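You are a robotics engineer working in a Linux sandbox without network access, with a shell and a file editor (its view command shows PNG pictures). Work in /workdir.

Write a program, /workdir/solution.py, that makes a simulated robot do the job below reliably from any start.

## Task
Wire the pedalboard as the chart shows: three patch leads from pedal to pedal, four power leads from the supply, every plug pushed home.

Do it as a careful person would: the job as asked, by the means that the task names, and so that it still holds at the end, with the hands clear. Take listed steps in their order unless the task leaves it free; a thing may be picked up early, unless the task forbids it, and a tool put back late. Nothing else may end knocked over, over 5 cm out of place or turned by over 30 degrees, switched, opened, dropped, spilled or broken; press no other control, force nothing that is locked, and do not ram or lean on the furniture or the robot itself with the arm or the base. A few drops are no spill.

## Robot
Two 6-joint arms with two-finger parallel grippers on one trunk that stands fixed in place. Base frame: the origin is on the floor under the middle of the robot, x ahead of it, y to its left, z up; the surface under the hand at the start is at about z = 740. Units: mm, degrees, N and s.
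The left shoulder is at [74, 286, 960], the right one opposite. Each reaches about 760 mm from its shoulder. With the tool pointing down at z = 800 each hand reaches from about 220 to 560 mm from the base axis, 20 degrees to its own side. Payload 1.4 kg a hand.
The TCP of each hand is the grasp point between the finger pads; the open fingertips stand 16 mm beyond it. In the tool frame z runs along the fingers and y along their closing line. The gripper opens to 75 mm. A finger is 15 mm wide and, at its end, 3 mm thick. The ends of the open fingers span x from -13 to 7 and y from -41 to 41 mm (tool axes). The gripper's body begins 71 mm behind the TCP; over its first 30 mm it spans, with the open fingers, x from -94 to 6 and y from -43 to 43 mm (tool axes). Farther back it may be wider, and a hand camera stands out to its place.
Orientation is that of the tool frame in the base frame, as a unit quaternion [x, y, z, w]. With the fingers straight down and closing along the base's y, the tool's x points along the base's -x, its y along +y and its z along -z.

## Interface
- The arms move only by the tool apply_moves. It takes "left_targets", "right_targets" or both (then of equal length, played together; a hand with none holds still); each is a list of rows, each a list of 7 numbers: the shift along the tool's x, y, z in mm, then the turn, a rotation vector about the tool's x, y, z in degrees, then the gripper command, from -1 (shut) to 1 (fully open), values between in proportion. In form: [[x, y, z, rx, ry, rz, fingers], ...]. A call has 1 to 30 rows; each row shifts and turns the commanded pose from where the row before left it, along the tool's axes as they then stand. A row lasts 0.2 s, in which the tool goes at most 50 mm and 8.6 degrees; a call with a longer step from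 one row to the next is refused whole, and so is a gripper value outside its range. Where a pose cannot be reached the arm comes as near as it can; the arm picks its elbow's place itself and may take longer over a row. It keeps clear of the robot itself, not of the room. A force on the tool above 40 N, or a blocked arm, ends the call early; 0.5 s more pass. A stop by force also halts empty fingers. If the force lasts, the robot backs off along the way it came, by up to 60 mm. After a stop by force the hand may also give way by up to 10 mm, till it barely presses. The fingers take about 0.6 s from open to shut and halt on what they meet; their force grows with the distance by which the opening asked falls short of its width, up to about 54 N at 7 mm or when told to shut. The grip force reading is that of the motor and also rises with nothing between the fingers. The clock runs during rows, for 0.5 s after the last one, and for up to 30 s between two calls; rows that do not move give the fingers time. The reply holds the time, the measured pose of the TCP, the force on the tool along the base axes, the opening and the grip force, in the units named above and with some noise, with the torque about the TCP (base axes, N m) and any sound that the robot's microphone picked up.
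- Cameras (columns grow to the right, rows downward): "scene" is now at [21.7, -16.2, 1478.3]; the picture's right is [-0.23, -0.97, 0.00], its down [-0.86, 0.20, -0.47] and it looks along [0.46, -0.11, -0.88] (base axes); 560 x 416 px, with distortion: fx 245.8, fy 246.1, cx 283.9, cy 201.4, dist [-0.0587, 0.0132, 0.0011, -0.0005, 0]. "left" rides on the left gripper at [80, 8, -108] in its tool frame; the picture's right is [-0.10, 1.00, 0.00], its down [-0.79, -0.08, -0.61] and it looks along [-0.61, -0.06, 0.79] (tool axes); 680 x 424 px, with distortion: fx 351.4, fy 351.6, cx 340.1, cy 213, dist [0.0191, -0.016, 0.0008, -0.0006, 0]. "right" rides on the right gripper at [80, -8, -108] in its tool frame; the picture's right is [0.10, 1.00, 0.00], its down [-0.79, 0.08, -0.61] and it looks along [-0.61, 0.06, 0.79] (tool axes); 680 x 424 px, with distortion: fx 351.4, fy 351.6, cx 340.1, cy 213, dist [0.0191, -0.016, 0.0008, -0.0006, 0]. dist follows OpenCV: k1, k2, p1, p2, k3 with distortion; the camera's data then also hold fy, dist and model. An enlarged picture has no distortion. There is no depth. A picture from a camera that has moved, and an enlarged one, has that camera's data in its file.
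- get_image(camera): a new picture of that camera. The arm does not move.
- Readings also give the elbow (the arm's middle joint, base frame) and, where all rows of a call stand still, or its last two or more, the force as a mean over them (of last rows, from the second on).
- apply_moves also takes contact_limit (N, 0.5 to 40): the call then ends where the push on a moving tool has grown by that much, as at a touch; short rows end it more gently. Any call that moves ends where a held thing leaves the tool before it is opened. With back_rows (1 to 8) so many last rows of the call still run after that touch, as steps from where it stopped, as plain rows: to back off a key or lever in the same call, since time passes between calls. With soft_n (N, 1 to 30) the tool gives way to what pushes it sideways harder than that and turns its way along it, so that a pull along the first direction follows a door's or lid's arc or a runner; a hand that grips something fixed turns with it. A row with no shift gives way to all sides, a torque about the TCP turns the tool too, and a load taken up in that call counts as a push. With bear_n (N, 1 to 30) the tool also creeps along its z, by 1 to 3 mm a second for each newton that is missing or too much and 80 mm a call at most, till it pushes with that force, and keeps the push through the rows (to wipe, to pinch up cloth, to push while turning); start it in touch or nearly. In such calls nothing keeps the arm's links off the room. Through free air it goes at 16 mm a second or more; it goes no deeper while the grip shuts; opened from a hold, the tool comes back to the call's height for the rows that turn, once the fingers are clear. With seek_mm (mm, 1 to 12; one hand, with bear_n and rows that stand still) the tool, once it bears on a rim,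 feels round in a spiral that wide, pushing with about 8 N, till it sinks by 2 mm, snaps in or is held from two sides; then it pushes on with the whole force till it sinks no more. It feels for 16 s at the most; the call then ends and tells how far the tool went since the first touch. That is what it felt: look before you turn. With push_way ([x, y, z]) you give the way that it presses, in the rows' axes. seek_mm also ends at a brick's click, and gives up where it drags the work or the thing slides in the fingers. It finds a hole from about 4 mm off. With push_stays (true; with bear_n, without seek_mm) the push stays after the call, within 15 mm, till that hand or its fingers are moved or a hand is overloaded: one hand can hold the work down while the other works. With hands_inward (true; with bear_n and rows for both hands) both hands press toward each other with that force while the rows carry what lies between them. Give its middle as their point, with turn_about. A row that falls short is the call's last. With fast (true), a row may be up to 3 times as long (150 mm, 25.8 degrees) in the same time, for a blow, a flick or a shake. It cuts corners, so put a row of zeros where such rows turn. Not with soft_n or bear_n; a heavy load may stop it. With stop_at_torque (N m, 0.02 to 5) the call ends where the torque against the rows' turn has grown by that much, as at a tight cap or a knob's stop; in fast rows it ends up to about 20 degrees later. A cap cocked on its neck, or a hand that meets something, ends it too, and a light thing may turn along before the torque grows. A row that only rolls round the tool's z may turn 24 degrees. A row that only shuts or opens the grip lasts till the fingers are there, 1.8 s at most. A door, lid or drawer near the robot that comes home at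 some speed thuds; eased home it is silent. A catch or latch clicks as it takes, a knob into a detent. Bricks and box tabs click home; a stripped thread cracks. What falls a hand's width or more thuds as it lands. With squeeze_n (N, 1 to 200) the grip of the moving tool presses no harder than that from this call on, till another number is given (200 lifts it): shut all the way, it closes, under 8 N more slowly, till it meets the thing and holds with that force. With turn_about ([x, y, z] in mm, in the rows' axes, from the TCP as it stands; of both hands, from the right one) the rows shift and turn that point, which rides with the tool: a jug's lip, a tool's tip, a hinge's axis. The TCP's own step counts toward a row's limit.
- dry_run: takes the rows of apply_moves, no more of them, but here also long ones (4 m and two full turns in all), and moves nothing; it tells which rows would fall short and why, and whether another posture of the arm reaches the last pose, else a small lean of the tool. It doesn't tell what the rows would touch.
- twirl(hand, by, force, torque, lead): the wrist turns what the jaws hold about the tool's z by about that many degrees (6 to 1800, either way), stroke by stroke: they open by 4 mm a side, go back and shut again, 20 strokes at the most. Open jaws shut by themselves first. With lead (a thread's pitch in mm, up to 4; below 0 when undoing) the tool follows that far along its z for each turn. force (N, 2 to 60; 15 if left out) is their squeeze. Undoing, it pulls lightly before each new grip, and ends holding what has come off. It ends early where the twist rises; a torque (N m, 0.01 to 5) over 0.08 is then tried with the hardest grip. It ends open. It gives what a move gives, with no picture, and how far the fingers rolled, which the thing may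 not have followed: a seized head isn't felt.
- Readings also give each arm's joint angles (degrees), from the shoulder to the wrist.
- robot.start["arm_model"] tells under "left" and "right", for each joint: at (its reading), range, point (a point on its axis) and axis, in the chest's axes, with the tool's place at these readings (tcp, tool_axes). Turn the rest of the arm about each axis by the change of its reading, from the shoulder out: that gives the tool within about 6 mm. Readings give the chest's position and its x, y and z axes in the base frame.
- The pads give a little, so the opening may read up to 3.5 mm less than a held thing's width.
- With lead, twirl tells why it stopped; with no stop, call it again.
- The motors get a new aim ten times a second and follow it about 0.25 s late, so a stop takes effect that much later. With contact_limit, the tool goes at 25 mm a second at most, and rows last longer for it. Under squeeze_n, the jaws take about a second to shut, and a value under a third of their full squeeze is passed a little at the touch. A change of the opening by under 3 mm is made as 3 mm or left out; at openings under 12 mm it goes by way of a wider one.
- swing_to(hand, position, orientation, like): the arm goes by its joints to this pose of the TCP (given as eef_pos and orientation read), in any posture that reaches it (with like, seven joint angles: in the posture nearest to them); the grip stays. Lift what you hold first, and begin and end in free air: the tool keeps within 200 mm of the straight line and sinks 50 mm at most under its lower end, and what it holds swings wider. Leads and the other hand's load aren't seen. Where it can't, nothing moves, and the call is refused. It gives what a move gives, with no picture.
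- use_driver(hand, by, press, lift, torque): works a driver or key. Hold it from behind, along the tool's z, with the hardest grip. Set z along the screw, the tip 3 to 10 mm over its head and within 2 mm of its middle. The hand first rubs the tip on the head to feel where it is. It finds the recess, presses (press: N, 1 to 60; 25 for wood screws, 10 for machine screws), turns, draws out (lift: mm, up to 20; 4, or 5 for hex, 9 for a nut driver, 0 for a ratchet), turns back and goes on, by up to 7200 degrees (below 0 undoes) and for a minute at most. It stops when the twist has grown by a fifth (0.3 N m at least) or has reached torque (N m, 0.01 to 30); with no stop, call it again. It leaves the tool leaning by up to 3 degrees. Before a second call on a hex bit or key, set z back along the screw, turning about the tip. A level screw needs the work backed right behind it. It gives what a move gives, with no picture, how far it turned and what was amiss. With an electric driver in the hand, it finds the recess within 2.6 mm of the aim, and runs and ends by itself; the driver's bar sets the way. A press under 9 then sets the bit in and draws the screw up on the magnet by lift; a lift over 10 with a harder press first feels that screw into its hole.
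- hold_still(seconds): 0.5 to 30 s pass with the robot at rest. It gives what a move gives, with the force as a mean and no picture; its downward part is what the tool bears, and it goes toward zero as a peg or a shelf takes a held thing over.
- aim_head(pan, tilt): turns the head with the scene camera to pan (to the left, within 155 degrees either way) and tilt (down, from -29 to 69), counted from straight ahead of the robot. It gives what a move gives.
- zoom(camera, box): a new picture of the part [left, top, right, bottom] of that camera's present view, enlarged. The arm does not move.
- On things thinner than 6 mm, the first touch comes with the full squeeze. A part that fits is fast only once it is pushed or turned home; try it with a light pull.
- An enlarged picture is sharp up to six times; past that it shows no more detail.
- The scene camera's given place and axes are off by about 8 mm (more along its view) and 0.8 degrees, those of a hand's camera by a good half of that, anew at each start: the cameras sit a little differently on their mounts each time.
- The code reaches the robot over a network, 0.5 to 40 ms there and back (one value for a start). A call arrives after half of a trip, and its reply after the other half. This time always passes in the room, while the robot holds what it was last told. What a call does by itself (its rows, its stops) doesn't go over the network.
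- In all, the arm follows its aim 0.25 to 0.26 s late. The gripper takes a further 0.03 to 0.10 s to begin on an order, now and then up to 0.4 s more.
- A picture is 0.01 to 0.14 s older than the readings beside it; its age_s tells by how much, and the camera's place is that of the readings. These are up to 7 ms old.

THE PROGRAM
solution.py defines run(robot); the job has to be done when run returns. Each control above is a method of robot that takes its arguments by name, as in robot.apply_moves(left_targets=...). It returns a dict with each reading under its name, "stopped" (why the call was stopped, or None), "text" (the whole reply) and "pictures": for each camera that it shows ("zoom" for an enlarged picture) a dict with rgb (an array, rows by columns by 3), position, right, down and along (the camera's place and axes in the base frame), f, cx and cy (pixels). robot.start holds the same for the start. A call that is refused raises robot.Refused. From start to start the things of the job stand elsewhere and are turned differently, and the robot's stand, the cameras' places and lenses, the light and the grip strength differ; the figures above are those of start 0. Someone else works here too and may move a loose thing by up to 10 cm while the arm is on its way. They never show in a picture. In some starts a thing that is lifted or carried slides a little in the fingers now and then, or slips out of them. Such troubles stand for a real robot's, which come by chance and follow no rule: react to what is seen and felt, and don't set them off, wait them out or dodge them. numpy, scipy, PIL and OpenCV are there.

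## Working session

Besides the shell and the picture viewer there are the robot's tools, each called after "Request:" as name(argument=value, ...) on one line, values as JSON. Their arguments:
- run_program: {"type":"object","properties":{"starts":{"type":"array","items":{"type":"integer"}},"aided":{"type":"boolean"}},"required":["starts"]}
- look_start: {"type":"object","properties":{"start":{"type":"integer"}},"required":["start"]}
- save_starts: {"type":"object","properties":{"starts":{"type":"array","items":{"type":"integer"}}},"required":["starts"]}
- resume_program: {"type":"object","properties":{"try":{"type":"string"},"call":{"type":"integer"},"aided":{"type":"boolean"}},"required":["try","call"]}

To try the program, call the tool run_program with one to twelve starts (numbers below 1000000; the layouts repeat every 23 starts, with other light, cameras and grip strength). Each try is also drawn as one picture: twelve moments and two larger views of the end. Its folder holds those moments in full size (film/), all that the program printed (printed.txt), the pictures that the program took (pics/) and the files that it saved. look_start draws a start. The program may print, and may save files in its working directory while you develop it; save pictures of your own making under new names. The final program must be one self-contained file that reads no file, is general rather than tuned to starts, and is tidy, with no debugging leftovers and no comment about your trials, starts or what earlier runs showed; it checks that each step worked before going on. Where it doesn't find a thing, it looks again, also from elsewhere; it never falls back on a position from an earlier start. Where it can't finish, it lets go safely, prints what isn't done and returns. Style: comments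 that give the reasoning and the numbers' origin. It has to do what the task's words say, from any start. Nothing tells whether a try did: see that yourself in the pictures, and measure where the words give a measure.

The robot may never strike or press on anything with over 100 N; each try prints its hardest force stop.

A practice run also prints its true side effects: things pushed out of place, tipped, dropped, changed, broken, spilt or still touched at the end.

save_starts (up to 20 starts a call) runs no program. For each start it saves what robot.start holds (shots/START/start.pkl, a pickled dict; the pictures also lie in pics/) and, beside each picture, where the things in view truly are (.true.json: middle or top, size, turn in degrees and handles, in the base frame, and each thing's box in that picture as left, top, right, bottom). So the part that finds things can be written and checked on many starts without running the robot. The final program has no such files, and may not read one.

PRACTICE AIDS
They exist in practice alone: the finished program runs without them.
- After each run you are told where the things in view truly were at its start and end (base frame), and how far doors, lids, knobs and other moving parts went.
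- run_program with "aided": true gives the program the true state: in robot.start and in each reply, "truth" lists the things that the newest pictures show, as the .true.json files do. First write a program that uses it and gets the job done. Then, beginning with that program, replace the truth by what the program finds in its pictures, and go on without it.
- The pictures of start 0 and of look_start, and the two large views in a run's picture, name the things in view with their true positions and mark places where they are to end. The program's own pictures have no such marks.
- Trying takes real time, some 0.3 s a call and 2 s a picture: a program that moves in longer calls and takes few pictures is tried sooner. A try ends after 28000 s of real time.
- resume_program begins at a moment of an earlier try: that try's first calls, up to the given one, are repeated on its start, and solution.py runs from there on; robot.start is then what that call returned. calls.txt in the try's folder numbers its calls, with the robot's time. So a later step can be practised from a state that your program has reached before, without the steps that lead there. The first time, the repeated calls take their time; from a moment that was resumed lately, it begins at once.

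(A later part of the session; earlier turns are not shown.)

```bash
cd /workdir/dev && cat p4.py
```

```text
# ---------------------------------------------------------------------------------------------
# Doing it.

HOME = .5       # the gap between a plug and its socket is measured to 0.2 mm
STEEP = 14.     # a plug that is taken more steeply than this leaves the hand camera too low at the socket


class Board:
    """The board's frame: where it stood in the base frame when first seen, and how it has slid since."""

    def __init__(self):
        self.origin, self.axes = np.zeros(3), np.eye(3)
        self.shift, self.turn = np.zeros(3), np.eye(3)

    def from_base(self, p, R):
        return ((p - self.origin) @ self.axes - self.shift) @ self.turn, self.turn.T @ self.axes.T @ R


class Hold(namedtuple('Hold', 'kind middle axes')):
    """A held plug, in the tool's frame."""

    def aligned(self):
        """The pin's tip in the tool's frame, and the tool's axes that point the pin into the board."""
        along = self.axes[:, 0]
        return self.middle + along * (self.kind.body / 2 + self.kind.pin), rotm(np.cross(posture(0.) @ along, EX)) @ posture(0.)


def body_corners(kind, middle, axes, spare):
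    l, w = kind.body / 2 + spare, kind.width / 2 + spare / 2
    return middle + corners((-l, l), (-w, w), (-w, w)) @ axes.T


class Push:
    """A held plug at its socket's mouth, and the pushes that take it in. They are level, since a side
    force jams the pin. Each eases off again, for the robot takes a lasting one for a blocked arm."""
    DOWN = np.array([-.2, 0, -1])       # the way the other hand presses: down, and a little against the push

    def __init__(self, arm, hold, mouth):
        self.arm, self.kind, self.mouth = arm, hold.kind, mouth
        self.tip, self.R = hold.aligned()
        self.lag, self.snaps, self.bracing = arm.aim - arm.q, arm.snaps, None

    def depth(self):
        p, R = self.arm.pose(pushing=True)
        return (p + R @ self.tip - self.mouth)[0]

    def snapped(self):
        return self.arm.snaps > self.snaps

    def press(self, ahead, *forces):
        """Aims so far ahead of where the pin is, and with these forces in turn. Gives the way made.
        A firm push wiggles the plug by 2 degrees and 2.5 N, which saves a third of the force."""
        arm, before, aims, others = self.arm, self.depth(), [], None
        target = self.mouth + (before + ahead) * EX
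        q = arm.solve(target - self.R @ self.tip, self.R, arm.q)[0]
        for i, force in enumerate(forces):
            y, z, _ = towards(90. * i) * (force == max(forces) >= 9)
            R = rotm([0, 2 * z * RAD, 2 * y * RAD]) @ self.R
            wiggle = arm.solve(target - R @ self.tip, R, q)[0] - q
            wiggle /= max(np.abs(wiggle).max() / 6, 1)        # a nearly straight elbow would swing far
            aims.append(q + self.lag + wiggle + arm.give(q, self.mouth, [force, 2.5 * y, 2.5 * z]))
        if self.bracing:
            q, give = self.bracing        # past 20 degrees of give the robot would take the joint for blocked
            others = [q + give * np.clip(force - 2, 0, 20 / np.abs(give).max()) for force in forces]
        try:
            arm.send(aims, others)
        except Miss:      # the robot has stopped the push, which leaves the plug where it is
            pass
        p, Q = arm.pose(pushing=True)  #DBG
        dbg.log('    F', max(forces), p + Q @ self.tip - self.mouth, rotv(Q @ self.R.T) / RAD, *([arm.other.pose(True)[0] - arm.other.model(self.bracing[0])[0]] if self.bracing else []))  #DBG
        return self.depth() - before

    def enter(self):
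        """Light pushes; whether the pin has found the hole. A patch plug slides in by 11 mm freely. A
        power plug stalls at 3.5 mm, which is within the error of its measured place, but then gives
        way by some 1.5 mm under 7.5 N, as it does not on the rim."""
        for _ in range(5):
            if self.press(5, 1.5, 1.5) < 2.5:
                break
        gain = self.press(5, 4.5, 4.5) + self.press(5, 7.5, 7.5, 7.5, 3)
        return self.snapped() or (self.depth() > 8 if self.kind is PATCH else self.depth() + 2 * gain > 3.5) or self.holds()

    def holds(self):
        """A pull of about 2 N; whether the pin stays in. If not, it ends clear of the mouth."""
        before = self.depth()
        self.press(-14, 0, 0, 0)
        return self.depth() > before - 5

    def brace(self):
        """Sets the other hand's fingertips on the supply's bare top, as near this socket as leaves both
        hands room. Of the poses that it can reach it takes the one in which its wrist gives least."""
        helper, y = self.arm.other, self.mouth[1]
        point = np.array([45, np.clip(y + 190 * helper.side, -48, 48), TOP])
        inward, tilt, lean = corners(np.arange(0, 51, 10), np.arange(5, 56, 10), np.arange(0, 41, 10)).T
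        R = posture(-helper.side * inward, tilt, -helper.side * lean)
        p = point - R @ [5, 0, 16]
        over = p + [0, 30 * helper.side, 50]
        q, margin = helper.solve(p, R)
        margin = np.minimum(margin, helper.solve(over, R, q)[1])
        hand = p[:, None] + hand_outline(0) @ back(R)
        apart = np.where(hand[..., 2] > 55, helper.side * (hand[..., 1] - y), NEVER).min(1)     # the pushing hand takes 43
        give = helper.give(q, point, self.DOWN)
        cost = (np.abs(give).max(1) + lean / 40 + 2 * ramp(q[:, 2], 45, 15) + ramp(margin, 15, 3) + ramp(apart, 80, 58)
                + NEVER * ((margin < 3) | (apart < 58) | hits_board(p + 5 * EZ, R, 0, ())))
        i = cost.argmin()
        dbg.log('  brace', point[1], inward[i], tilt[i], lean[i], 'give', np.abs(give[i]).max(), 'apart', apart[i], 'q', q[i], cost[i])  #DBG
        if cost[i] < NEVER:
            helper.width = 0
            helper.go((over[i], R[i]), (p[i] + 8 * EZ, R[i]), swing=True)
            self.bracing = q[i], give[i]

    def drive(self, most):
        """Harder and harder, up to this force, until the plug snaps home; whether it has.

        Left to itself the board slides from 19 N on in its middle and from 13 N at its ends, where
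        it turns about the far end; the plugs take 12 to 25 N. So the other hand holds the board
        down. It can't if this arm has reached across to its side."""
        y = self.mouth[1]
        if not self.snapped() and self.arm.side * y > 0:
            self.brace()
        if not self.bracing:
            most = np.interp(abs(y), (0, 140, 280), (15.5, 12, 9))
        force = min(10.5, most)
        for _ in range(12):
            # If the plug seems to be past home, the board or the fingers have slid; a new grip does better.
            if self.snapped() or self.depth() > self.kind.pin + (5 if force < 21 else 0) or force > most:
                break
            if self.press(5, force - 4, *[force] * 8, .6 * force, 3) < 2.5 and not self.snapped():
                force += np.clip(most - force, .1, 2.5)
        if self.snapped():        # that is some 2 mm short of home
            force = min(force, 18)
            self.press(3, force - 4, *[force] * 5, .6 * force, 3)
        self.press(0, 1.5, 0, 0)
        dbg.log('  pushed', y, self.snapped(), force, self.depth())  #DBG
        return self.snapped()


class Job:
    def __init__(self, robot):
        self.robot, self.board = robot, Board()
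        self.arms = left, right = [Arm(robot, self.board, name) for name in ('left', 'right')]
        left.other, right.other = right, left
        self.seated = {}      # socket: how far its plug still stands out; 0 is home
        self.snapped = {}     # socket whose plug was heard to snap: how often it has been pushed since
        self.misses = []      # (arm, place of its pads) of the steps that failed
        self.tries = []       # since the last plug went in: the sockets missed, and the colours laid anew
        self.leads = []       # the leads with a loose end, as last seen
        self.head = None      # the scene camera's whole view, in the board's frame

    # Getting to know the board and the arms.

    def park(self, arm):
        """Beside the shoulder, out of the scene camera's view of the table."""
        arm.go(self.board.from_base(np.array([170., 480 * arm.side, 1000]), posture(30. * arm.side)), swing=True)

    def scene(self, X):
        return View(self.robot.zoom(camera='scene', box=self.head.box(X))).at(self.head.p, self.head.R)

    def locate_board(self):
        for pan, tilt in ((0, 62), (0, 55), (15, 60), (-15, 60)):
            self.robot.aim_head(pan=pan, tilt=tilt)
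            given = View(self.robot.get_image(camera='scene'))
            origin, axes = find_board(given)
            self.head = given.at((given.p - origin) @ axes, axes.T @ given.R)
            seen, marks, _ = resect(self.scene(corners((-10, 130), (-300, 300), (TABLE, 30))), 8, 1, (32, 10, 3))
            dbg.log('board', marks)  #DBG
            if marks >= 12:
                self.head = given.at(seen.p, seen.R)
                axes = given.R @ seen.R.T
                self.board.origin = np.r_[(given.p - axes @ seen.p)[:2], SOCKET_HEIGHT]
                self.board.axes = about(EZ, bearing(axes[:, 0]))
                return
        raise Miss('the pedalboard was not found')

    def calibrate(self, arm):
        """Looks at the board with the wrist turned different ways, which tells the errors apart."""
        pictures, good = [], 0
        for x, y, z, heading, tilt in ((-40, 140, 150, 0, 10), (-120, 200, 70, -55, 25), (-50, 120, 50, 0, 25),
                                       (-170, 120, 30, 0, 3), (-130, 60, 70, 55, 25), (-150, 140, 60, 0, 35), (-90, 220, 110, -25, 20),
                                       (-90, 40, 110, 25, 20), (-100, 140, 80, 0, 30)):
            pose = np.array([x, y * arm.side, z], float), posture(heading * arm.side, tilt)
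            if arm.solve(*pose)[1] < 8:
                continue
            arm.go(pose, swing=True)
            good += arm.look()[1] is not None
            pictures.append(arm.wide)
            if good >= 4 and len(pictures) >= 5 and arm.learn_fingertips(pictures):
                break
        self.park(arm)
        if good < 2:
            raise Miss(f'the {arm.name} hand camera did not see the board')

    def follow_board(self, shift, turn):
        turn = about(EZ, turn)
        self.board.shift, self.board.turn = self.board.shift + self.board.turn @ shift, self.board.turn @ turn
        self.head = self.head.at((self.head.p - shift) @ turn, turn.T @ self.head.R)

    def watch(self, xs=(-310, 16)):
        """Two enlarged halves of the table from the head. If the board has moved, its frame follows."""
        for attempt in range(4):
            views = [self.scene(corners(xs, ys, (TABLE, TOP))) for ys in ((-420, 12), (-12, 420))]
            slid = board_shift(views, 8)
            dbg.log('slid', slid)  #DBG
            if slid:
                if norm(slid[0]) + 4 * abs(slid[1]) > 1:       # 1 degree is 4 mm at the outer sockets
                    self.follow_board(*slid)
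                return [view.at(self.head.p, self.head.R) for view in views]
            if attempt:       # it has been moved far: back to the paint
                given = View(self.robot.get_image(camera='scene'))
                origin, axes = find_board(given)
                origin, axes = (origin - given.p) @ given.R @ self.head.R.T + self.head.p, self.head.R @ given.R.T @ axes
                self.follow_board(origin * [1, 1, 0], bearing(axes[:, 0]))
            slid = board_shift([self.scene(corners((-40, 160), (-330, 330), (TABLE, 30)))], 28)
            if slid:
                self.follow_board(*slid)
        raise Miss('the pedalboard is out of sight')

    def outlooks(self):
        """Views of the table: from the head; from there with the ground beside the board; from each hand."""
        yield self.watch()
        yield self.watch((-340, 90))
        x, z, tilt = corners((-200, -160, -120, -80), (120, 80), (0, 15)).T
        for y, heading in ((170, 0), (40, 30), (260, -30)):
            for arm in self.arms:
                p, R = np.c_[x, 0 * x + y * arm.side, z], posture(heading * arm.side, tilt)
                for i in np.flatnonzero(arm.solve(p, R)[1] > 5)[:1]:
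                    arm.width = 75
                    arm.go((p[i], R[i]), swing=True)
                    view = arm.look()[0]
                    self.park(arm)
                    yield [view]

    def survey(self, views):
        """The table as these views show it: its plan, and the leads that still have a loose end."""
        plan = Plan(views, np.array([-330, -430]), np.array([90, 430]))
        leads = [lead for colour in KIND for lead in self.find_leads(plan, views[0], colour)]
        dbg.survey(self, plan, leads, views)  #DBG
        return plan, leads

    def find_leads(self, plan, eye, colour):
        kind, found, leads, taken = KIND[colour], [], [], []
        lines = [line[1:] for line in CHART if line.colour == colour and not set(line[1:]) <= set(self.seated)]
        loose, whole = sum(not set(line) & set(self.seated) for line in lines), int(CABLE[colour] / 3)
        in_sockets = [eye.drop(np.array([-kind.body / 2, SOCKETS[socket], 0]), plan.HEIGHT) for socket in self.seated]
        plugs = [plug for plug in (plan.plugs(colour) if lines else ()) if all(norm(plug.middle - place) > 12 for place in in_sockets)]
        # A plug that an arch has come to cross is still where it was while half of it shows there.
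        plugs += [old._replace(score=.9) for lead in self.leads if lines and lead.colour == colour for old in lead.plugs
                  if plan.filled(colour, old) > .5 and all(norm(old.middle - plug.middle) > kind.body / 2 for plug in plugs)]
        # A lead with an end hidden is still a lead, but only for want of a whole one.
        for socket in (socket for line in lines for socket in line if socket in self.seated):
            steps = plan.follow(colour, eye.drop(outlet(socket) + 2 * EX, plan.HEIGHT), 180., CABLE[colour] + 45)
            found += [(*plan.join(steps, colour, plug), socket, [plug]) for plug in plugs] + [(49.9, plan.course(steps[:whole]), socket, [])]
        for i, plug in enumerate(plugs):
            steps = plan.follow(colour, root(kind, plug), plug.heading + 180, CABLE[colour] + 45)
            found += [(*plan.join(steps, colour, other), None, [plug, other]) for other in plugs[i + 1:]]
            found.append((40 + 30 * (1.2 - plug.score), plan.course(steps[:whole]), None, [plug]))
        for cost, course, socket, ends in sorted(found, key=lambda lead: lead[0]):
            if cost < 50 and (socket or loose) and not any(end is other for end in [*ends, socket] if end for other in taken):
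                leads.append(Lead(colour, ends, socket, course))
                dbg.log(' lead', colour, socket, round(cost), [(p.middle[:2].round(), round(p.heading), round(p.score, 2)) for p in ends])  #DBG
                taken += [*ends, socket]
                loose -= socket is None
        return leads

    # Taking a plug and laying it down.
< truncated lines 267-333 >
        return max(fits, key=lambda fit: fit[0])[1:]

    def close_on(self, grasp, middle, axes):
        """Brings the fingers down round a plug in this pose, and shuts them."""
        arm, kind, heading = grasp.arm, grasp.kind, bearing(axes[:, 0])
        by_cable = kind.grip > kind.body
        middle = middle + (axes[:, 0] - towards(heading)) * (kind.body / 2 - kind.grip)     # as if level at the pads
        p, R = grip_pose(kind, middle, heading, *grasp.style)
        q, margin = arm.solve(p, R, arm.q)
        if margin < 1:        # the last joint is at its limit: stay a little more askew
            R = about(EZ, -arm.side * np.sign(q[5]) * (1 - max(margin, -8))) @ R
        detour = [(p + grasp.aside + height * EZ, R) for height in (HOVER + 14, 19) if grasp.aside.any()]
        arm.send(arm.route(*detour, (p + 19 * EZ, R)))
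        arm.settle(p + 14 * EZ, R, 2, 3)
        left = arm.settle(p, R, 1.5, 2)
        dbg.log('  down', left @ about(EZ, heading), arm.reply[arm.name + '_force'])  #DBG
        if left[2] < -4.5:
            raise Miss('a finger came down on something')
        if pitch_of(axes) > STEEP:      # in a light grip it turns level when it is set down on the table
            arm.grip(0, squeeze=2)
            caught, sink = arm.opening > kind.width - 2.5, (middle[2] - TABLE - kind.width / 2) * EZ
            if not caught:
                arm.grip(opening_for(kind, grasp.style.skew))
            left = arm.settle(p - sink, R, 1, 4)
            middle, axes = middle - sink - left * caught, about(EZ, heading)
            dbg.log('  flatten', caught, arm.opening, sink[2], left)  #DBG
        elif (by_cable or grasp.style.lean) and not grasp.style.lift:      # the tips have to slide on the table
            arm.nudge(p - 6 * EZ, R)
        arm.grip(0)
        dbg.log('  grip', arm.opening, (arm.pose()[0] - p) @ about(EZ, heading))  #DBG
        # The pads give about 1 mm. A cable is too thin to tell; the next look shows if it has come along.
        if not by_cable and not kind.width - 2.5 < arm.opening < kind.width + 1:
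            raise Miss(f'the fingers closed at {arm.opening:.1f} mm, not on the plug alone')
        p, R = arm.pose()
        along = axes[:, 0] @ R * [1, 0, 1]
        along /= norm(along)
        across = EY * -np.sign(along[0])
        return Hold(kind, (middle + (towards(heading) - axes[:, 0]) * (kind.body / 2 - kind.grip) - p) @ R * [1, 0, 1],
                    np.array([along, across, np.cross(along, across)]).T)

    def check_hold(self, arm, hold):
        """Measures the plug between the fingers; their flat pads leave it free only in their plane."""
        kind = hold.kind
        if arm.opening < kind.width - 2.5:
            raise Miss('the plug has slipped out')
        view = arm.in_tool(arm.zoom(body_corners(*hold, 7)))
        middle, axes, _ = fit_plug(view, kind._replace(width=kind.held), *hold[1:], (2, .7, 2), (1.5, 4, .7))
        dbg.log('  hold', (middle - hold.middle) @ hold.axes, rotv(hold.axes.T @ axes) / RAD, dbg.LAST[1], 'at', middle @ posture(0.).T, arm.opening)  #DBG
        # Its distance, told by its size alone, is no surer than what was known before.
        return Hold(kind, view.p + (middle - view.p) * (1 + norm(hold.middle - view.p) / norm(middle - view.p)) / 2, axes)

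    def let_go(self, arm, kind):
        arm.grip(kind.width + 9)
        p, R = arm.pose()
        arm.go((p + 20 * EZ, R), (np.r_[p[:2], CARRY + 10], R))

    def lay(self, arm, kind, p, R):
        """Sets the held plug down with the tool in this pose."""
        arm.carry((np.r_[p[:2], CARRY], R), (p + 10 * EZ, R))
        arm.settle(p + EZ, R, 2, 1)
        self.let_go(arm, kind)

    # Putting a plug in.

    def sight(self, arm, socket):
        """Where the arm has to reckon this socket's mouth, by what its own camera shows."""
        mouth = SOCKETS[socket] * EY
        for again in (False, True):
            view, seen = arm.look()
            if seen:
                target = view.p + view.R @ seen.R.T @ (mouth - seen.p)
                dbg.log('  target', target - mouth)  #DBG
                if again or norm(target - mouth) < 3:
                    return target
            if not again:
                self.watch()
        raise Miss(f'the hand camera does not see {socket}')

    def insert(self, arm, hold, socket):
        """From above the socket, with a plug in the hand, until it is in."""
        # The mouth guides a pin from 2 mm off. The height is the least sure, so after a miss that
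        # is varied first.
        drives = 0
        for i, (dy, dz) in enumerate(((0, 0), (0, 0), (0, -1.6), (0, 1.6), (1.6, 0), (-1.6, 0), (0, -3.2), (0, 3.2))):
            if i in (0, 1, 4):
                mouth = self.sight(arm, socket)
            hold = self.check_hold(arm, hold)
            tip, R = hold.aligned()
            target = mouth + (0, dy, dz)
            if i == 0:
                arm.go((target + (-16, 0, 18) - R @ tip, R), (target - 9 * EX - R @ tip, R))
            arm.settle(target - 5.5 * EX - R @ tip, R, 1.5, 3)
            for depth in (-4, -2.5, -1):      # small steps, in which no joint has to turn back
                arm.nudge(target + depth * EX - R @ tip, R)
                dbg.log('     step', depth, arm.pose()[0] + arm.pose()[1] @ tip - target)  #DBG
            dbg.mark(self, arm, hold, target, socket)  #DBG
            push = Push(arm, hold, target)
            if push.enter():
                if self.seat(push, socket):
                    return
                drives += 1
            arm.go((target - 8 * EX - R @ tip, R))
            if drives == 2:       # it gave way but didn't go in: the plug isn't held as it seems
                break
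        raise Miss(f'the pin did not find {socket}')

    def seat(self, push, socket):
        """Drives the plug in as far as it goes, and notes how far that is. False if it isn't in at all."""
        self.seated[socket] = 3
        if socket in self.snapped:      # a plug snaps only once, and the rest of its way is easy
            push.drive(15.5)
            self.seated[socket] = HOME
            self.snapped[socket] += 1
        elif push.drive(28):
            self.seated[socket] = HOME
            self.snapped[socket] = 0
        elif ((depth := push.depth()) > 15 and push.kind is PATCH) or push.holds():
            self.seated[socket] = np.clip(push.kind.pin - depth, 3, push.kind.pin - 3)
            push.press(0, 0, 0)
        else:
            del self.seated[socket]
        if push.bracing:
            self.withdraw(push.arm.other)
        return socket in self.seated

    def gauge(self, arm, socket):
        """Measures and notes how far the plug in this socket stands out. Gives the socket's mouth."""
        kind, mouth = TAKES[socket], self.sight(arm, socket)
        expected = mouth - (kind.body / 2 + self.seated[socket]) * EX
        middle, axes, _, view = self.measure(arm, kind, expected, np.eye(3), (2.5, .7, 2.5), (10, 2, 1.5))
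        pin = view.drop(middle + axes[:, 0] * (kind.body / 2 + 3), mouth[2])     # the body may droop, the pin can't
        gap = 3 - (pin - mouth)[0]
        bare = (norm(find_marks(arm.in_room(arm.wide), 3)[0] - SOCKETS[socket] * EY) < 1).any()     # the socket's ring shows
        dbg.log('  seat', socket, middle - mouth + kind.body / 2 * EX, np.r_[-gap, (pin - mouth)[1], bare], rotv(axes) / RAD, dbg.LAST[1])  #DBG
        if bare or gap > 5:
            self.snapped.pop(socket, None)
        # With each further push it is likelier that the measure is off than that the plug is.
        home = socket in self.snapped and gap < HOME * (1 + self.snapped[socket])
        self.seated[socket] = 0 if home else np.clip(gap, HOME, kind.pin)
        return mouth

    def push_home(self, arm, socket):
        """Takes hold of a plug that stands out of its socket, and pushes it home. The grip is 2 mm
        farther back than usual, so that the fingers surely don't meet the pedal first."""
        kind, style = TAKES[socket], Style(0., 0., STYLES[socket_costs(arm, socket).argmin(), 2], 0.)
        grasp = Grasp(arm, kind._replace(grip=kind.grip + 2), style, np.zeros(3))
        p, R = grip_pose(kind, np.array([-kind.body / 2 - self.seated[socket], SOCKETS[socket], 0]), 0., *style)
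        arm.width = opening_for(kind, 0)
        arm.go((np.r_[p[:2], 70], R), (p + HOVER * EZ, R), swing=True)
        mouth = self.gauge(arm, socket)
        if not (gap := self.seated[socket]):
            return
        try:
            hold = self.close_on(grasp, mouth - (kind.body / 2 + gap) * EX, np.eye(3))._replace(kind=kind)
        except Miss:
            if arm.opening < kind.width - 2.5:       # the plug has fallen out
                del self.seated[socket]
                self.snapped.pop(socket, None)
            raise
        p, R = arm.pose()
        if not self.seat(Push(arm, hold, (p + R @ hold.aligned()[0]) * [0, 1, 1] + mouth * EX), socket):
            self.insert(arm, hold, socket)
        if gap < 1:       # it looked home and has borne the hardest push, so its snap went unheard
            self.snapped.setdefault(socket, 0)
            self.seated[socket] = HOME
        self.let_go(arm, kind)
        self.gauge(arm, socket)

    def inspect(self):
        """Looks at all plugs once more, for the later work may have drawn one out."""
        for arm in self.arms:
            arm.width = 75
            for y in (208 * arm.side, 76 * arm.side):
                arm.go((np.array([-45, y, 65]), posture(0.)), swing=True)
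                for socket in self.seated:
                    if abs(SOCKETS[socket] - y) < 62:
                        self.gauge(arm, socket)
            self.park(arm)

    # The whole job.

    def perform(self, step, eye):
        arm = step.grasp.arm
        hold = self.take(step.lead.colour, step.plug, step.grasp, eye)
        self.tries.append(step.socket or step.lead.colour)
        p, R = arm.pose()
        if step.grasp.aside.any():
            arm.carry((p + 7 * EZ, R), (p + step.grasp.aside + 7 * EZ, R))
        p = p + step.grasp.aside
        if step.socket is None:
            arm.carry((np.r_[p[:2], CARRY], R))
            self.lay(arm, hold.kind, *step.way[0])
            return
        arm.carry((p + 25 * EZ, R))
        hold = self.check_hold(arm, hold)
        arm.carry((np.r_[p[:2], CARRY], R), *step.way)
        self.insert(arm, hold, step.socket)
        self.tries.clear()
        self.let_go(arm, hold.kind)
        self.gauge(arm, step.socket)

    def withdraw(self, arm):
        p, R = arm.pose()
        arm.send(arm.arc(arm.aim, arm.solve(np.r_[p[:2], max(p[2] + 10, 80)], R, arm.q)[0]))
        self.park(arm)

    def put_down(self, arm, planner, step):
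        """Lays a held plug down. One whose lead is half in goes back to where it lay. Any other stays
        close by, for its stiff cable would push other leads off the table if it were drawn back."""
        kind, (p, R) = step.grasp.kind, arm.pose()
        if p[0] > STAGE and p[2] < CARRY - 10:
            arm.go((p - 8 * EX, R), (np.r_[STAGE, p[1], CARRY], R))
            p, R = arm.pose()
        if step.lead.socket:
            lying = np.r_[step.plug.middle[:2], TABLE + kind.width / 2] + step.grasp.aside
            return self.lay(arm, kind, *grip_pose(kind, lying, step.plug.heading, *step.grasp.style))
        dx, dy, turn = corners(np.arange(0, -121, -20), np.arange(-60, 61, 30), (0, -30, 30, -60, 60)).T
        places, Q = np.c_[min(p[0], STAGE) + dx, p[1] + dy, 0 * dx + TABLE + 18], about(EZ, turn) @ R
        blocked = (arm.solve(places, Q, arm.q)[1] < 1) | hits_board(places, Q, 22, self.seated)
        i = np.argmin(np.hypot(dx, dy) / 40 + np.abs(turn) / 30 + 6 * planner.under_arch(places, heading_of(Q)) + NEVER * blocked)
        self.lay(arm, kind, places[i], Q[i])

    def clear(self):
        """Opens the fingers, and takes both arms off the table."""
        for arm in self.arms:
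            for _ in range(3):
                try:
                    if arm.pose()[0][2] < 150 or arm.width == 0:
                        arm.grip(max(arm.width, 22))
                        self.withdraw(arm)
                    break
                except Miss as why:
                    print(f'{arm.name} arm: {why}')

    def next_plug(self):
        """Looks the table over, and takes the best step that it finds."""
        for views in self.outlooks():
            planner = Planner(self, views[0], *self.survey(views))
            if steps := planner.steps():
                break
        else:
            return False
        step, arm = steps[0], steps[0].grasp.arm
        dbg.step(self, steps)  #DBG
        self.leads = [lead for lead in planner.leads if lead is not step.lead]
        try:
            self.perform(step, planner.eye)
            self.park(arm)
        except Miss:
            self.misses.append((arm, pads_on(step.grasp.kind, *step.plug[:2])))
            if arm.width == 0 and arm.opening > 3 and arm.pose()[0][2] > TABLE + 28 and step.socket not in self.seated:
                self.put_down(arm, planner, step)
            raise
        return True

    def wire(self):
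        for arm in self.arms:
            self.park(arm)
        self.locate_board()
        for arm in self.arms:
            self.calibrate(arm)
        self.work()

    def work(self):
        pushes, inspected = [], False
        for _ in range(60):
            dbg.checkpoint(self)  #DBG
            pushes = [socket for socket in pushes if socket in self.seated]
            socket = next((socket for socket, gap in self.seated.items() if gap and pushes.count(socket) < 5), None)
            try:
                if socket:
                    pushes.append(socket)
                    arm = min(self.arms, key=lambda arm: socket_costs(arm, socket).min() - np.sign(arm.side * SOCKETS[socket]) * 5)
                    self.watch()
                    self.push_home(arm, socket)
                    self.park(arm)
                elif len(self.seated) < len(TAKES):
                    inspected = False
                    if not self.next_plug():
                        print('No loose plug can be taken.')
                        return
                elif not inspected:
                    self.inspect()
                    inspected = True
                else:
                    return
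            except (Miss, self.robot.Refused) as why:
                print(f'Once more, for {why}')
                dbg.log('MISS', why)  #DBG
                self.clear()


def run(robot):
    job = Job(robot)
    job = dbg.begin(job)  #DBG
    try:
        job.wire()
    except (Miss, robot.Refused) as why:
        print(f'Stopped: {why}')
        job.clear()
    open_sockets = [socket for line in CHART for socket in line[1:] if job.seated.get(socket) != 0]
    print('Not done: ' + ', '.join(open_sockets) if open_sockets else 'All seven leads are in.')
    dbg.end(job)  #DBG
```

```bash
cd /workdir/dev && sed -n 262,338p p4.py
```

```text
                taken += [*ends, socket]
                loose -= socket is None
        return leads

    # Taking a plug and laying it down.

    def measure(self, arm, kind, middle, axes, *doubts):
        """The edge fit of a plug that lies or sits near this pose; also the camera's view."""
        p, R = arm.pose()
        view = arm.in_room(arm.zoom((body_corners(kind, middle, axes, 7) - p) @ R))
        return *fit_plug(view, kind, middle, axes, *doubts), view

    def take(self, colour, plug, grasp, eye):
        """Takes a plug, or its cable, that was seen so from `eye`."""
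        arm, kind = grasp.arm, grasp.kind
        by_cable, pads = kind.grip > kind.body, pads_on(kind, *plug[:2])
        p, R = grip_pose(kind, np.r_[plug.middle[:2], TABLE + kind.width / 2], plug.heading, *grasp.style)
        arm.width = opening_for(kind, grasp.style.skew)
        arm.go((np.r_[p[:2], 70], R), (p + (HOVER + max(14 * grasp.aside.any(), 30 * by_cable)) * EZ, R), swing=True)
        view = arm.look()[0]
        plan = Plan([view], pads - 120, pads + 120)
        if not by_cable:
            return self.close_on(grasp, *self.find_plug(arm, colour, plug, eye, view, plan))
        # The cable may ride on the arches. It is where the two cameras' lines of sight meet.
        side, z, _ = corners(np.arange(-8, 9), np.arange(TABLE + 2, 16, 2), (0,)).T
        X = eye.drop(pads + np.outer((-8, 0, 8), towards(plug.heading)), z[:, None]) + np.outer(side, towards(plug.heading + 90))[:, None]
        shown = plan.read(plan.ridges[colour], view.drop(X, plan.HEIGHT)).mean(1)
        i = np.argmax(shown - np.abs(side) / 30 - z / 300)
        dbg.log('  cable', side[i], z[i], shown[i])  #DBG
        if shown[i] < .3:
            raise Miss('its cable no longer lies where it was seen')
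        middle = X[i, 1] + plug.middle - pads
        return self.close_on(grasp, np.r_[middle[:2], max(z[i] - 3, TABLE + kind.width / 2)], about(EZ, plug.heading))

    def find_plug(self, arm, colour, plug, eye, view, plan):
        """A plug's middle and axes, as the hand camera shows them."""
        def shows(middle):
            return plan.read(cv2.blur(plan.masks[colour], (11, 11)), view.drop(middle, plan.HEIGHT))

        def fitted(guess, axes, level=False):
            doubts = ((3, 1.5, .8), (12, 3, 5)) if level else ((3, 1.5, 5), (12, 6, 5))
            middle, turned, strength, _ = self.measure(arm, kind, guess, axes, *doubts, level)
            dbg.log('  hover', (middle - guess) @ axes, 'z', middle[2] - lying, [pitch_of(axes), pitch_of(turned)], rotv(axes.T @ turned) / RAD, strength)  #DBG
            if strength < 1.3 or norm(view.drop(middle, guess[2]) - guess) > 7:      # weak edges, or those of something else
                middle, turned, strength = guess, axes, min(strength, 1.3)
            elif middle[2] - lying < 2.5 and pitch_of(turned) < STEEP:      # the fit is least sure of its distance
                middle = view.drop(middle, np.clip(middle[2], lying - .7, lying))
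            # Seen end on a plug has few edges, and they are the more easily matched by chance.
            return strength - .012 * max(pitch_of(turned), 0), middle, turned

        kind = KIND[colour]
        lying = TABLE + kind.width / 2
        flat = np.r_[plug.middle[:2], lying]
        near = [other for other in plan.plugs(colour, plug.heading + np.arange(-20., 21, 10)) if norm(other.middle - plug.middle) < 25]
        dbg.hover(plan, plug, near)  #DBG
        guesses = [flat] if shows(flat) > .3 or near else []
        if near:      # in this slanting view a plug's outline seems 4 mm farther off than its body is
            nearer = 4 * towards(heading_of(arm.pose()[1]))
            seen = view.drop(min((other.middle - nearer for other in near), key=lambda at: norm(at - plug.middle)), lying)
            guesses = [seen] if norm(seen - flat) < 4 else [flat, seen]
        fits = [fitted(guess, about(EZ, plug.heading)) for guess in guesses]
        if not any(fit[0] > 1.8 for fit in fits):
            # The free fit may have taken the relief for more body, and so the plug for a nearer one.
            fits += [fitted(guess, about(EZ, plug.heading), level=True) for guess in guesses]
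            # Or its cable may hold it up: nose on the table, or all of it in the air.
            for height, pitch in ((4, 18), (9, 34), (19, 30), (29, 25)):
                ends = np.outer((1, -1), towards(plug.heading)) * kind.body / 2
                front, rear = eye.drop(flat + ends, lying + height + np.array([-1, 1]) * np.sin(pitch * RAD) * kind.body / 2)
                if shows((front + rear) / 2) > .45:
                    fits.append(fitted((front + rear) / 2, about(EZ, bearing(front - rear)) @ about(EY, pitch)))
        if not fits:
            raise Miss('it no longer lies where it was seen')
        return max(fits, key=lambda fit: fit[0])[1:]

    def close_on(self, grasp, middle, axes):
        """Brings the fingers down round a plug in this pose, and shuts them."""
        arm, kind, heading = grasp.arm, grasp.kind, bearing(axes[:, 0])
```

```bash
cd /workdir/dev && cat dbg.py && cat depth.py
```

```text
"""Recording for development only."""
import pickle, time, copy, os, sys, numpy as np, cv2
np.set_printoptions(precision=1,suppress=True,linewidth=220,legacy='1.25')
lags=[]; ON=False; forecast={}; N=[0]; T0=time.time(); F=None; CALLS=[0]; NOW=[0]; RESUME=None; STOP=99; ROUND=[0]
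def fmt(a):
    if isinstance(a,(float,np.floating)): return '%.2f'%a
    if isinstance(a,(list,tuple)): return '('+' '.join(map(fmt,a))+')'
    if isinstance(a,np.ndarray): return '['+' '.join('%.1f'%x for x in a.ravel())+']'
    return str(a)
def log(*a):
    s=' '.join(map(fmt,a))
    if F: F.write(s+'\n'); F.flush()
    elif not ON: print(s)
def pack(v):
    v=copy.copy(v); v.rgb=cv2.imencode('.png',v.rgb)[1]; return v
def unpack(v):
    v=copy.copy(v); v.rgb=cv2.imdecode(v.rgb,1); return v
def save(tag,x):
    if not ON: return
    N[0]+=1; pickle.dump(x,open('d%03d_%s.pkl'%(N[0],tag),'wb')); log('   <d%03d>'%N[0])
class Rec:
    def __init__(s,r): s.r=r; s.start=r.start; s.Refused=r.Refused
    def __getattr__(s,n):
        def f(**k):
            CALLS[0]+=1; r=getattr(s.r,n)(**k); NOW[0]=r.get('t',NOW[0]); return r
        return f
def attach(job,robot):
    job.robot=robot
    for a in job.arms: a.robot=robot
def begin(job):
    global ON,F
    ON=True; F=open('log.txt','w'); robot=Rec(job.robot)
    if RESUME:
        fresh=job; job,CALLS[0]=pickle.load(open(RESUME,'rb')); job.wire=job.work
        for k,v in fresh.__dict__.items(): job.__dict__.setdefault(k,v)
    attach(job,robot); return job
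def end(job): log('END calls',CALLS[0],'t',NOW[0],'real',time.time()-T0,'cpu',time.process_time()); print('calls',CALLS[0],'real',round(time.time()-T0))
def checkpoint(job):
    if not ON: return
    ROUND[0]+=1
    r=job.robot; attach(job,None); w=job.__dict__.pop('wire',None)
    for a in job.arms: a.reply={k:v for k,v in a.reply.items() if k!='pictures'}
    pickle.dump((job,CALLS[0]),open('ck%03d.pkl'%CALLS[0],'wb')); attach(job,r)
    log('== round',ROUND[0],'call',CALLS[0],'t',NOW[0],'real',time.time()-T0)
    if ROUND[0]>STOP: raise sys.modules[type(job).__module__].Miss('debug stop')
def mark(job,*a):
    if not ON: return
    r=job.robot; attach(job,None); w=job.__dict__.pop('wire',None)
    for x in job.arms: x.reply={k:v for k,v in x.reply.items() if k!='pictures'}
    pickle.dump((job,CALLS[0],a),open('mk%03d.pkl'%CALLS[0],'wb')); attach(job,r); log('  mark',CALLS[0])
def load(robot,f):
    global ON,F
    ON=True; F=open('log.txt','w'); job,CALLS[0],a=pickle.load(open(f,'rb')); attach(job,Rec(robot)); return (job,*a)
def reply(r):
    x=[l for l in r['text'].split('\n') if l and not l.startswith(('left','right','t:','chest','head')) and (r['stopped'] or not l.startswith('(stops so') or 'heard' in l)]
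    x=[l for l in x if r['stopped'] or not l.startswith('stops so')]+[l for l in r['text'].split('\n') if 'reach' in l]
    if x: log('  !',x)
LAST=[None,None]
def fit(view,*a):
    LAST[:]=a[-2:]
    if ON: save('fit',(pack(view),*a))
def hover(plan,plug,near):
    log('  near',[((p.middle-plug.middle)[:2],p.heading-plug.heading,p.score) for p in near]); save('hover',(plan.rgb,plan.low,plug,near))
def push(force,tip,rot,arm): log('    F',force,tip,rot,np.array(arm.reply[arm.name+'_force']))
def survey(job,plan,leads,views):
    if not ON: return
    save('survey',([pack(v) for v in views],dict(job.seated),leads))
    im=plan.rgb[...,::-1].copy()
    for l in leads:
        for p in l.course[::2]:
            i,j=np.round(p[:2]-plan.low).astype(int)
            if 0<=i<im.shape[0] and 0<=j<im.shape[1]: im[i,j]=(0,255,0)
        for p in l.plugs:
            a=(p.middle[:2]-plan.low)[::-1]; d=np.array([np.sin(np.radians(p.heading)),np.cos(np.radians(p.heading))])
            cv2.line(im,tuple(map(int,a)),tuple(map(int,a+d*22)),(255,0,255),1)
    cv2.imwrite('plan%02d.png'%ROUND[0],im[::-1,::-1])
def step(job,steps):
    for s in steps[:3]:
        log(' step' if s is steps[0] else '    or',s.cost,s.lead.colour,s.plug.middle[:2],s.plug.heading,s.grasp.arm.name,*(["TUG",s.grasp.kind.grip] if s.grasp.kind.grip>20 else []),s.grasp.style,s.grasp.aside[:2],s.socket,(s.way[-1][0],np.degrees(np.arctan2(-s.way[-1][1][0,1],s.way[-1][1][1,1]))) if s.socket is None else forecast.get(id(s.way),''))
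    forecast.clear()
import numpy as np
def check(name,s):
    P=np.array([float(x) for x in s.split()]).reshape(-1,2); k=np.r_[np.zeros(6),np.ones(len(P)-6)]
    A=np.c_[np.ones(len(P)),P[:,1],k]; c=np.linalg.lstsq(A,P[:,0],rcond=None)[0]
    r=(P[:,0]-A@c)/np.hypot(1,c[1]); print(name,'power behind patch %.1f'%(-c[2]/np.hypot(1,c[1])),'residuals',np.round(r,1))
if __name__=='__main__':
  for n,s in {115:'498 97 501 52 517 -283 518 -327 504 -9 514 -221 498 -70 490 127 494 21 501 -100',
116:'458 216 462 171 498 -207 494 -163 467 110 488 -101 448 245 466 48 484 -133 472 -11',
118:'503 255 499 211 466 -123 462 -167 493 149 472 -61 480 90 498 286 462 -91 474 30',
119:'493 202 495 158 510 -177 512 -221 497 96 507 -115 484 233 491 35 496 -25 502 -147',
120:'523 249 521 205 503 -130 501 -174 518 143 507 -68 518 280 507 83 498 -99 504 23',
121:'465 206 470 162 504 -172 509 -216 476 100 498 -110 455 236 475 39 494 -142 481 -21',
122:'482 -56 479 -100 507 323 504 279 500 217 486 6 502 354 489 157 477 -25 485 97',
125:'493 172 489 128 459 -207 455 -251 483 66 465 -145 488 203 469 6 455 -175 465 -54',
126:'501 129 508 85 560 -247 567 -291 518 24 551 -186 489 158 520 -38 548 -217 529 -97',
128:'472 -51 472 -96 474 329 474 284 474 222 472 10 466 161 467 359 466 101 465 -21',
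135:'507 231 507 186 503 -149 502 -194 506 124 503 -87 500 261 497 64 496 -119 497 3',
137:'505 267 500 223 464 -111 459 -155 493 161 471 -49 480 101 501 298 460 -80 473 42'}.items(): check(n,s)
```

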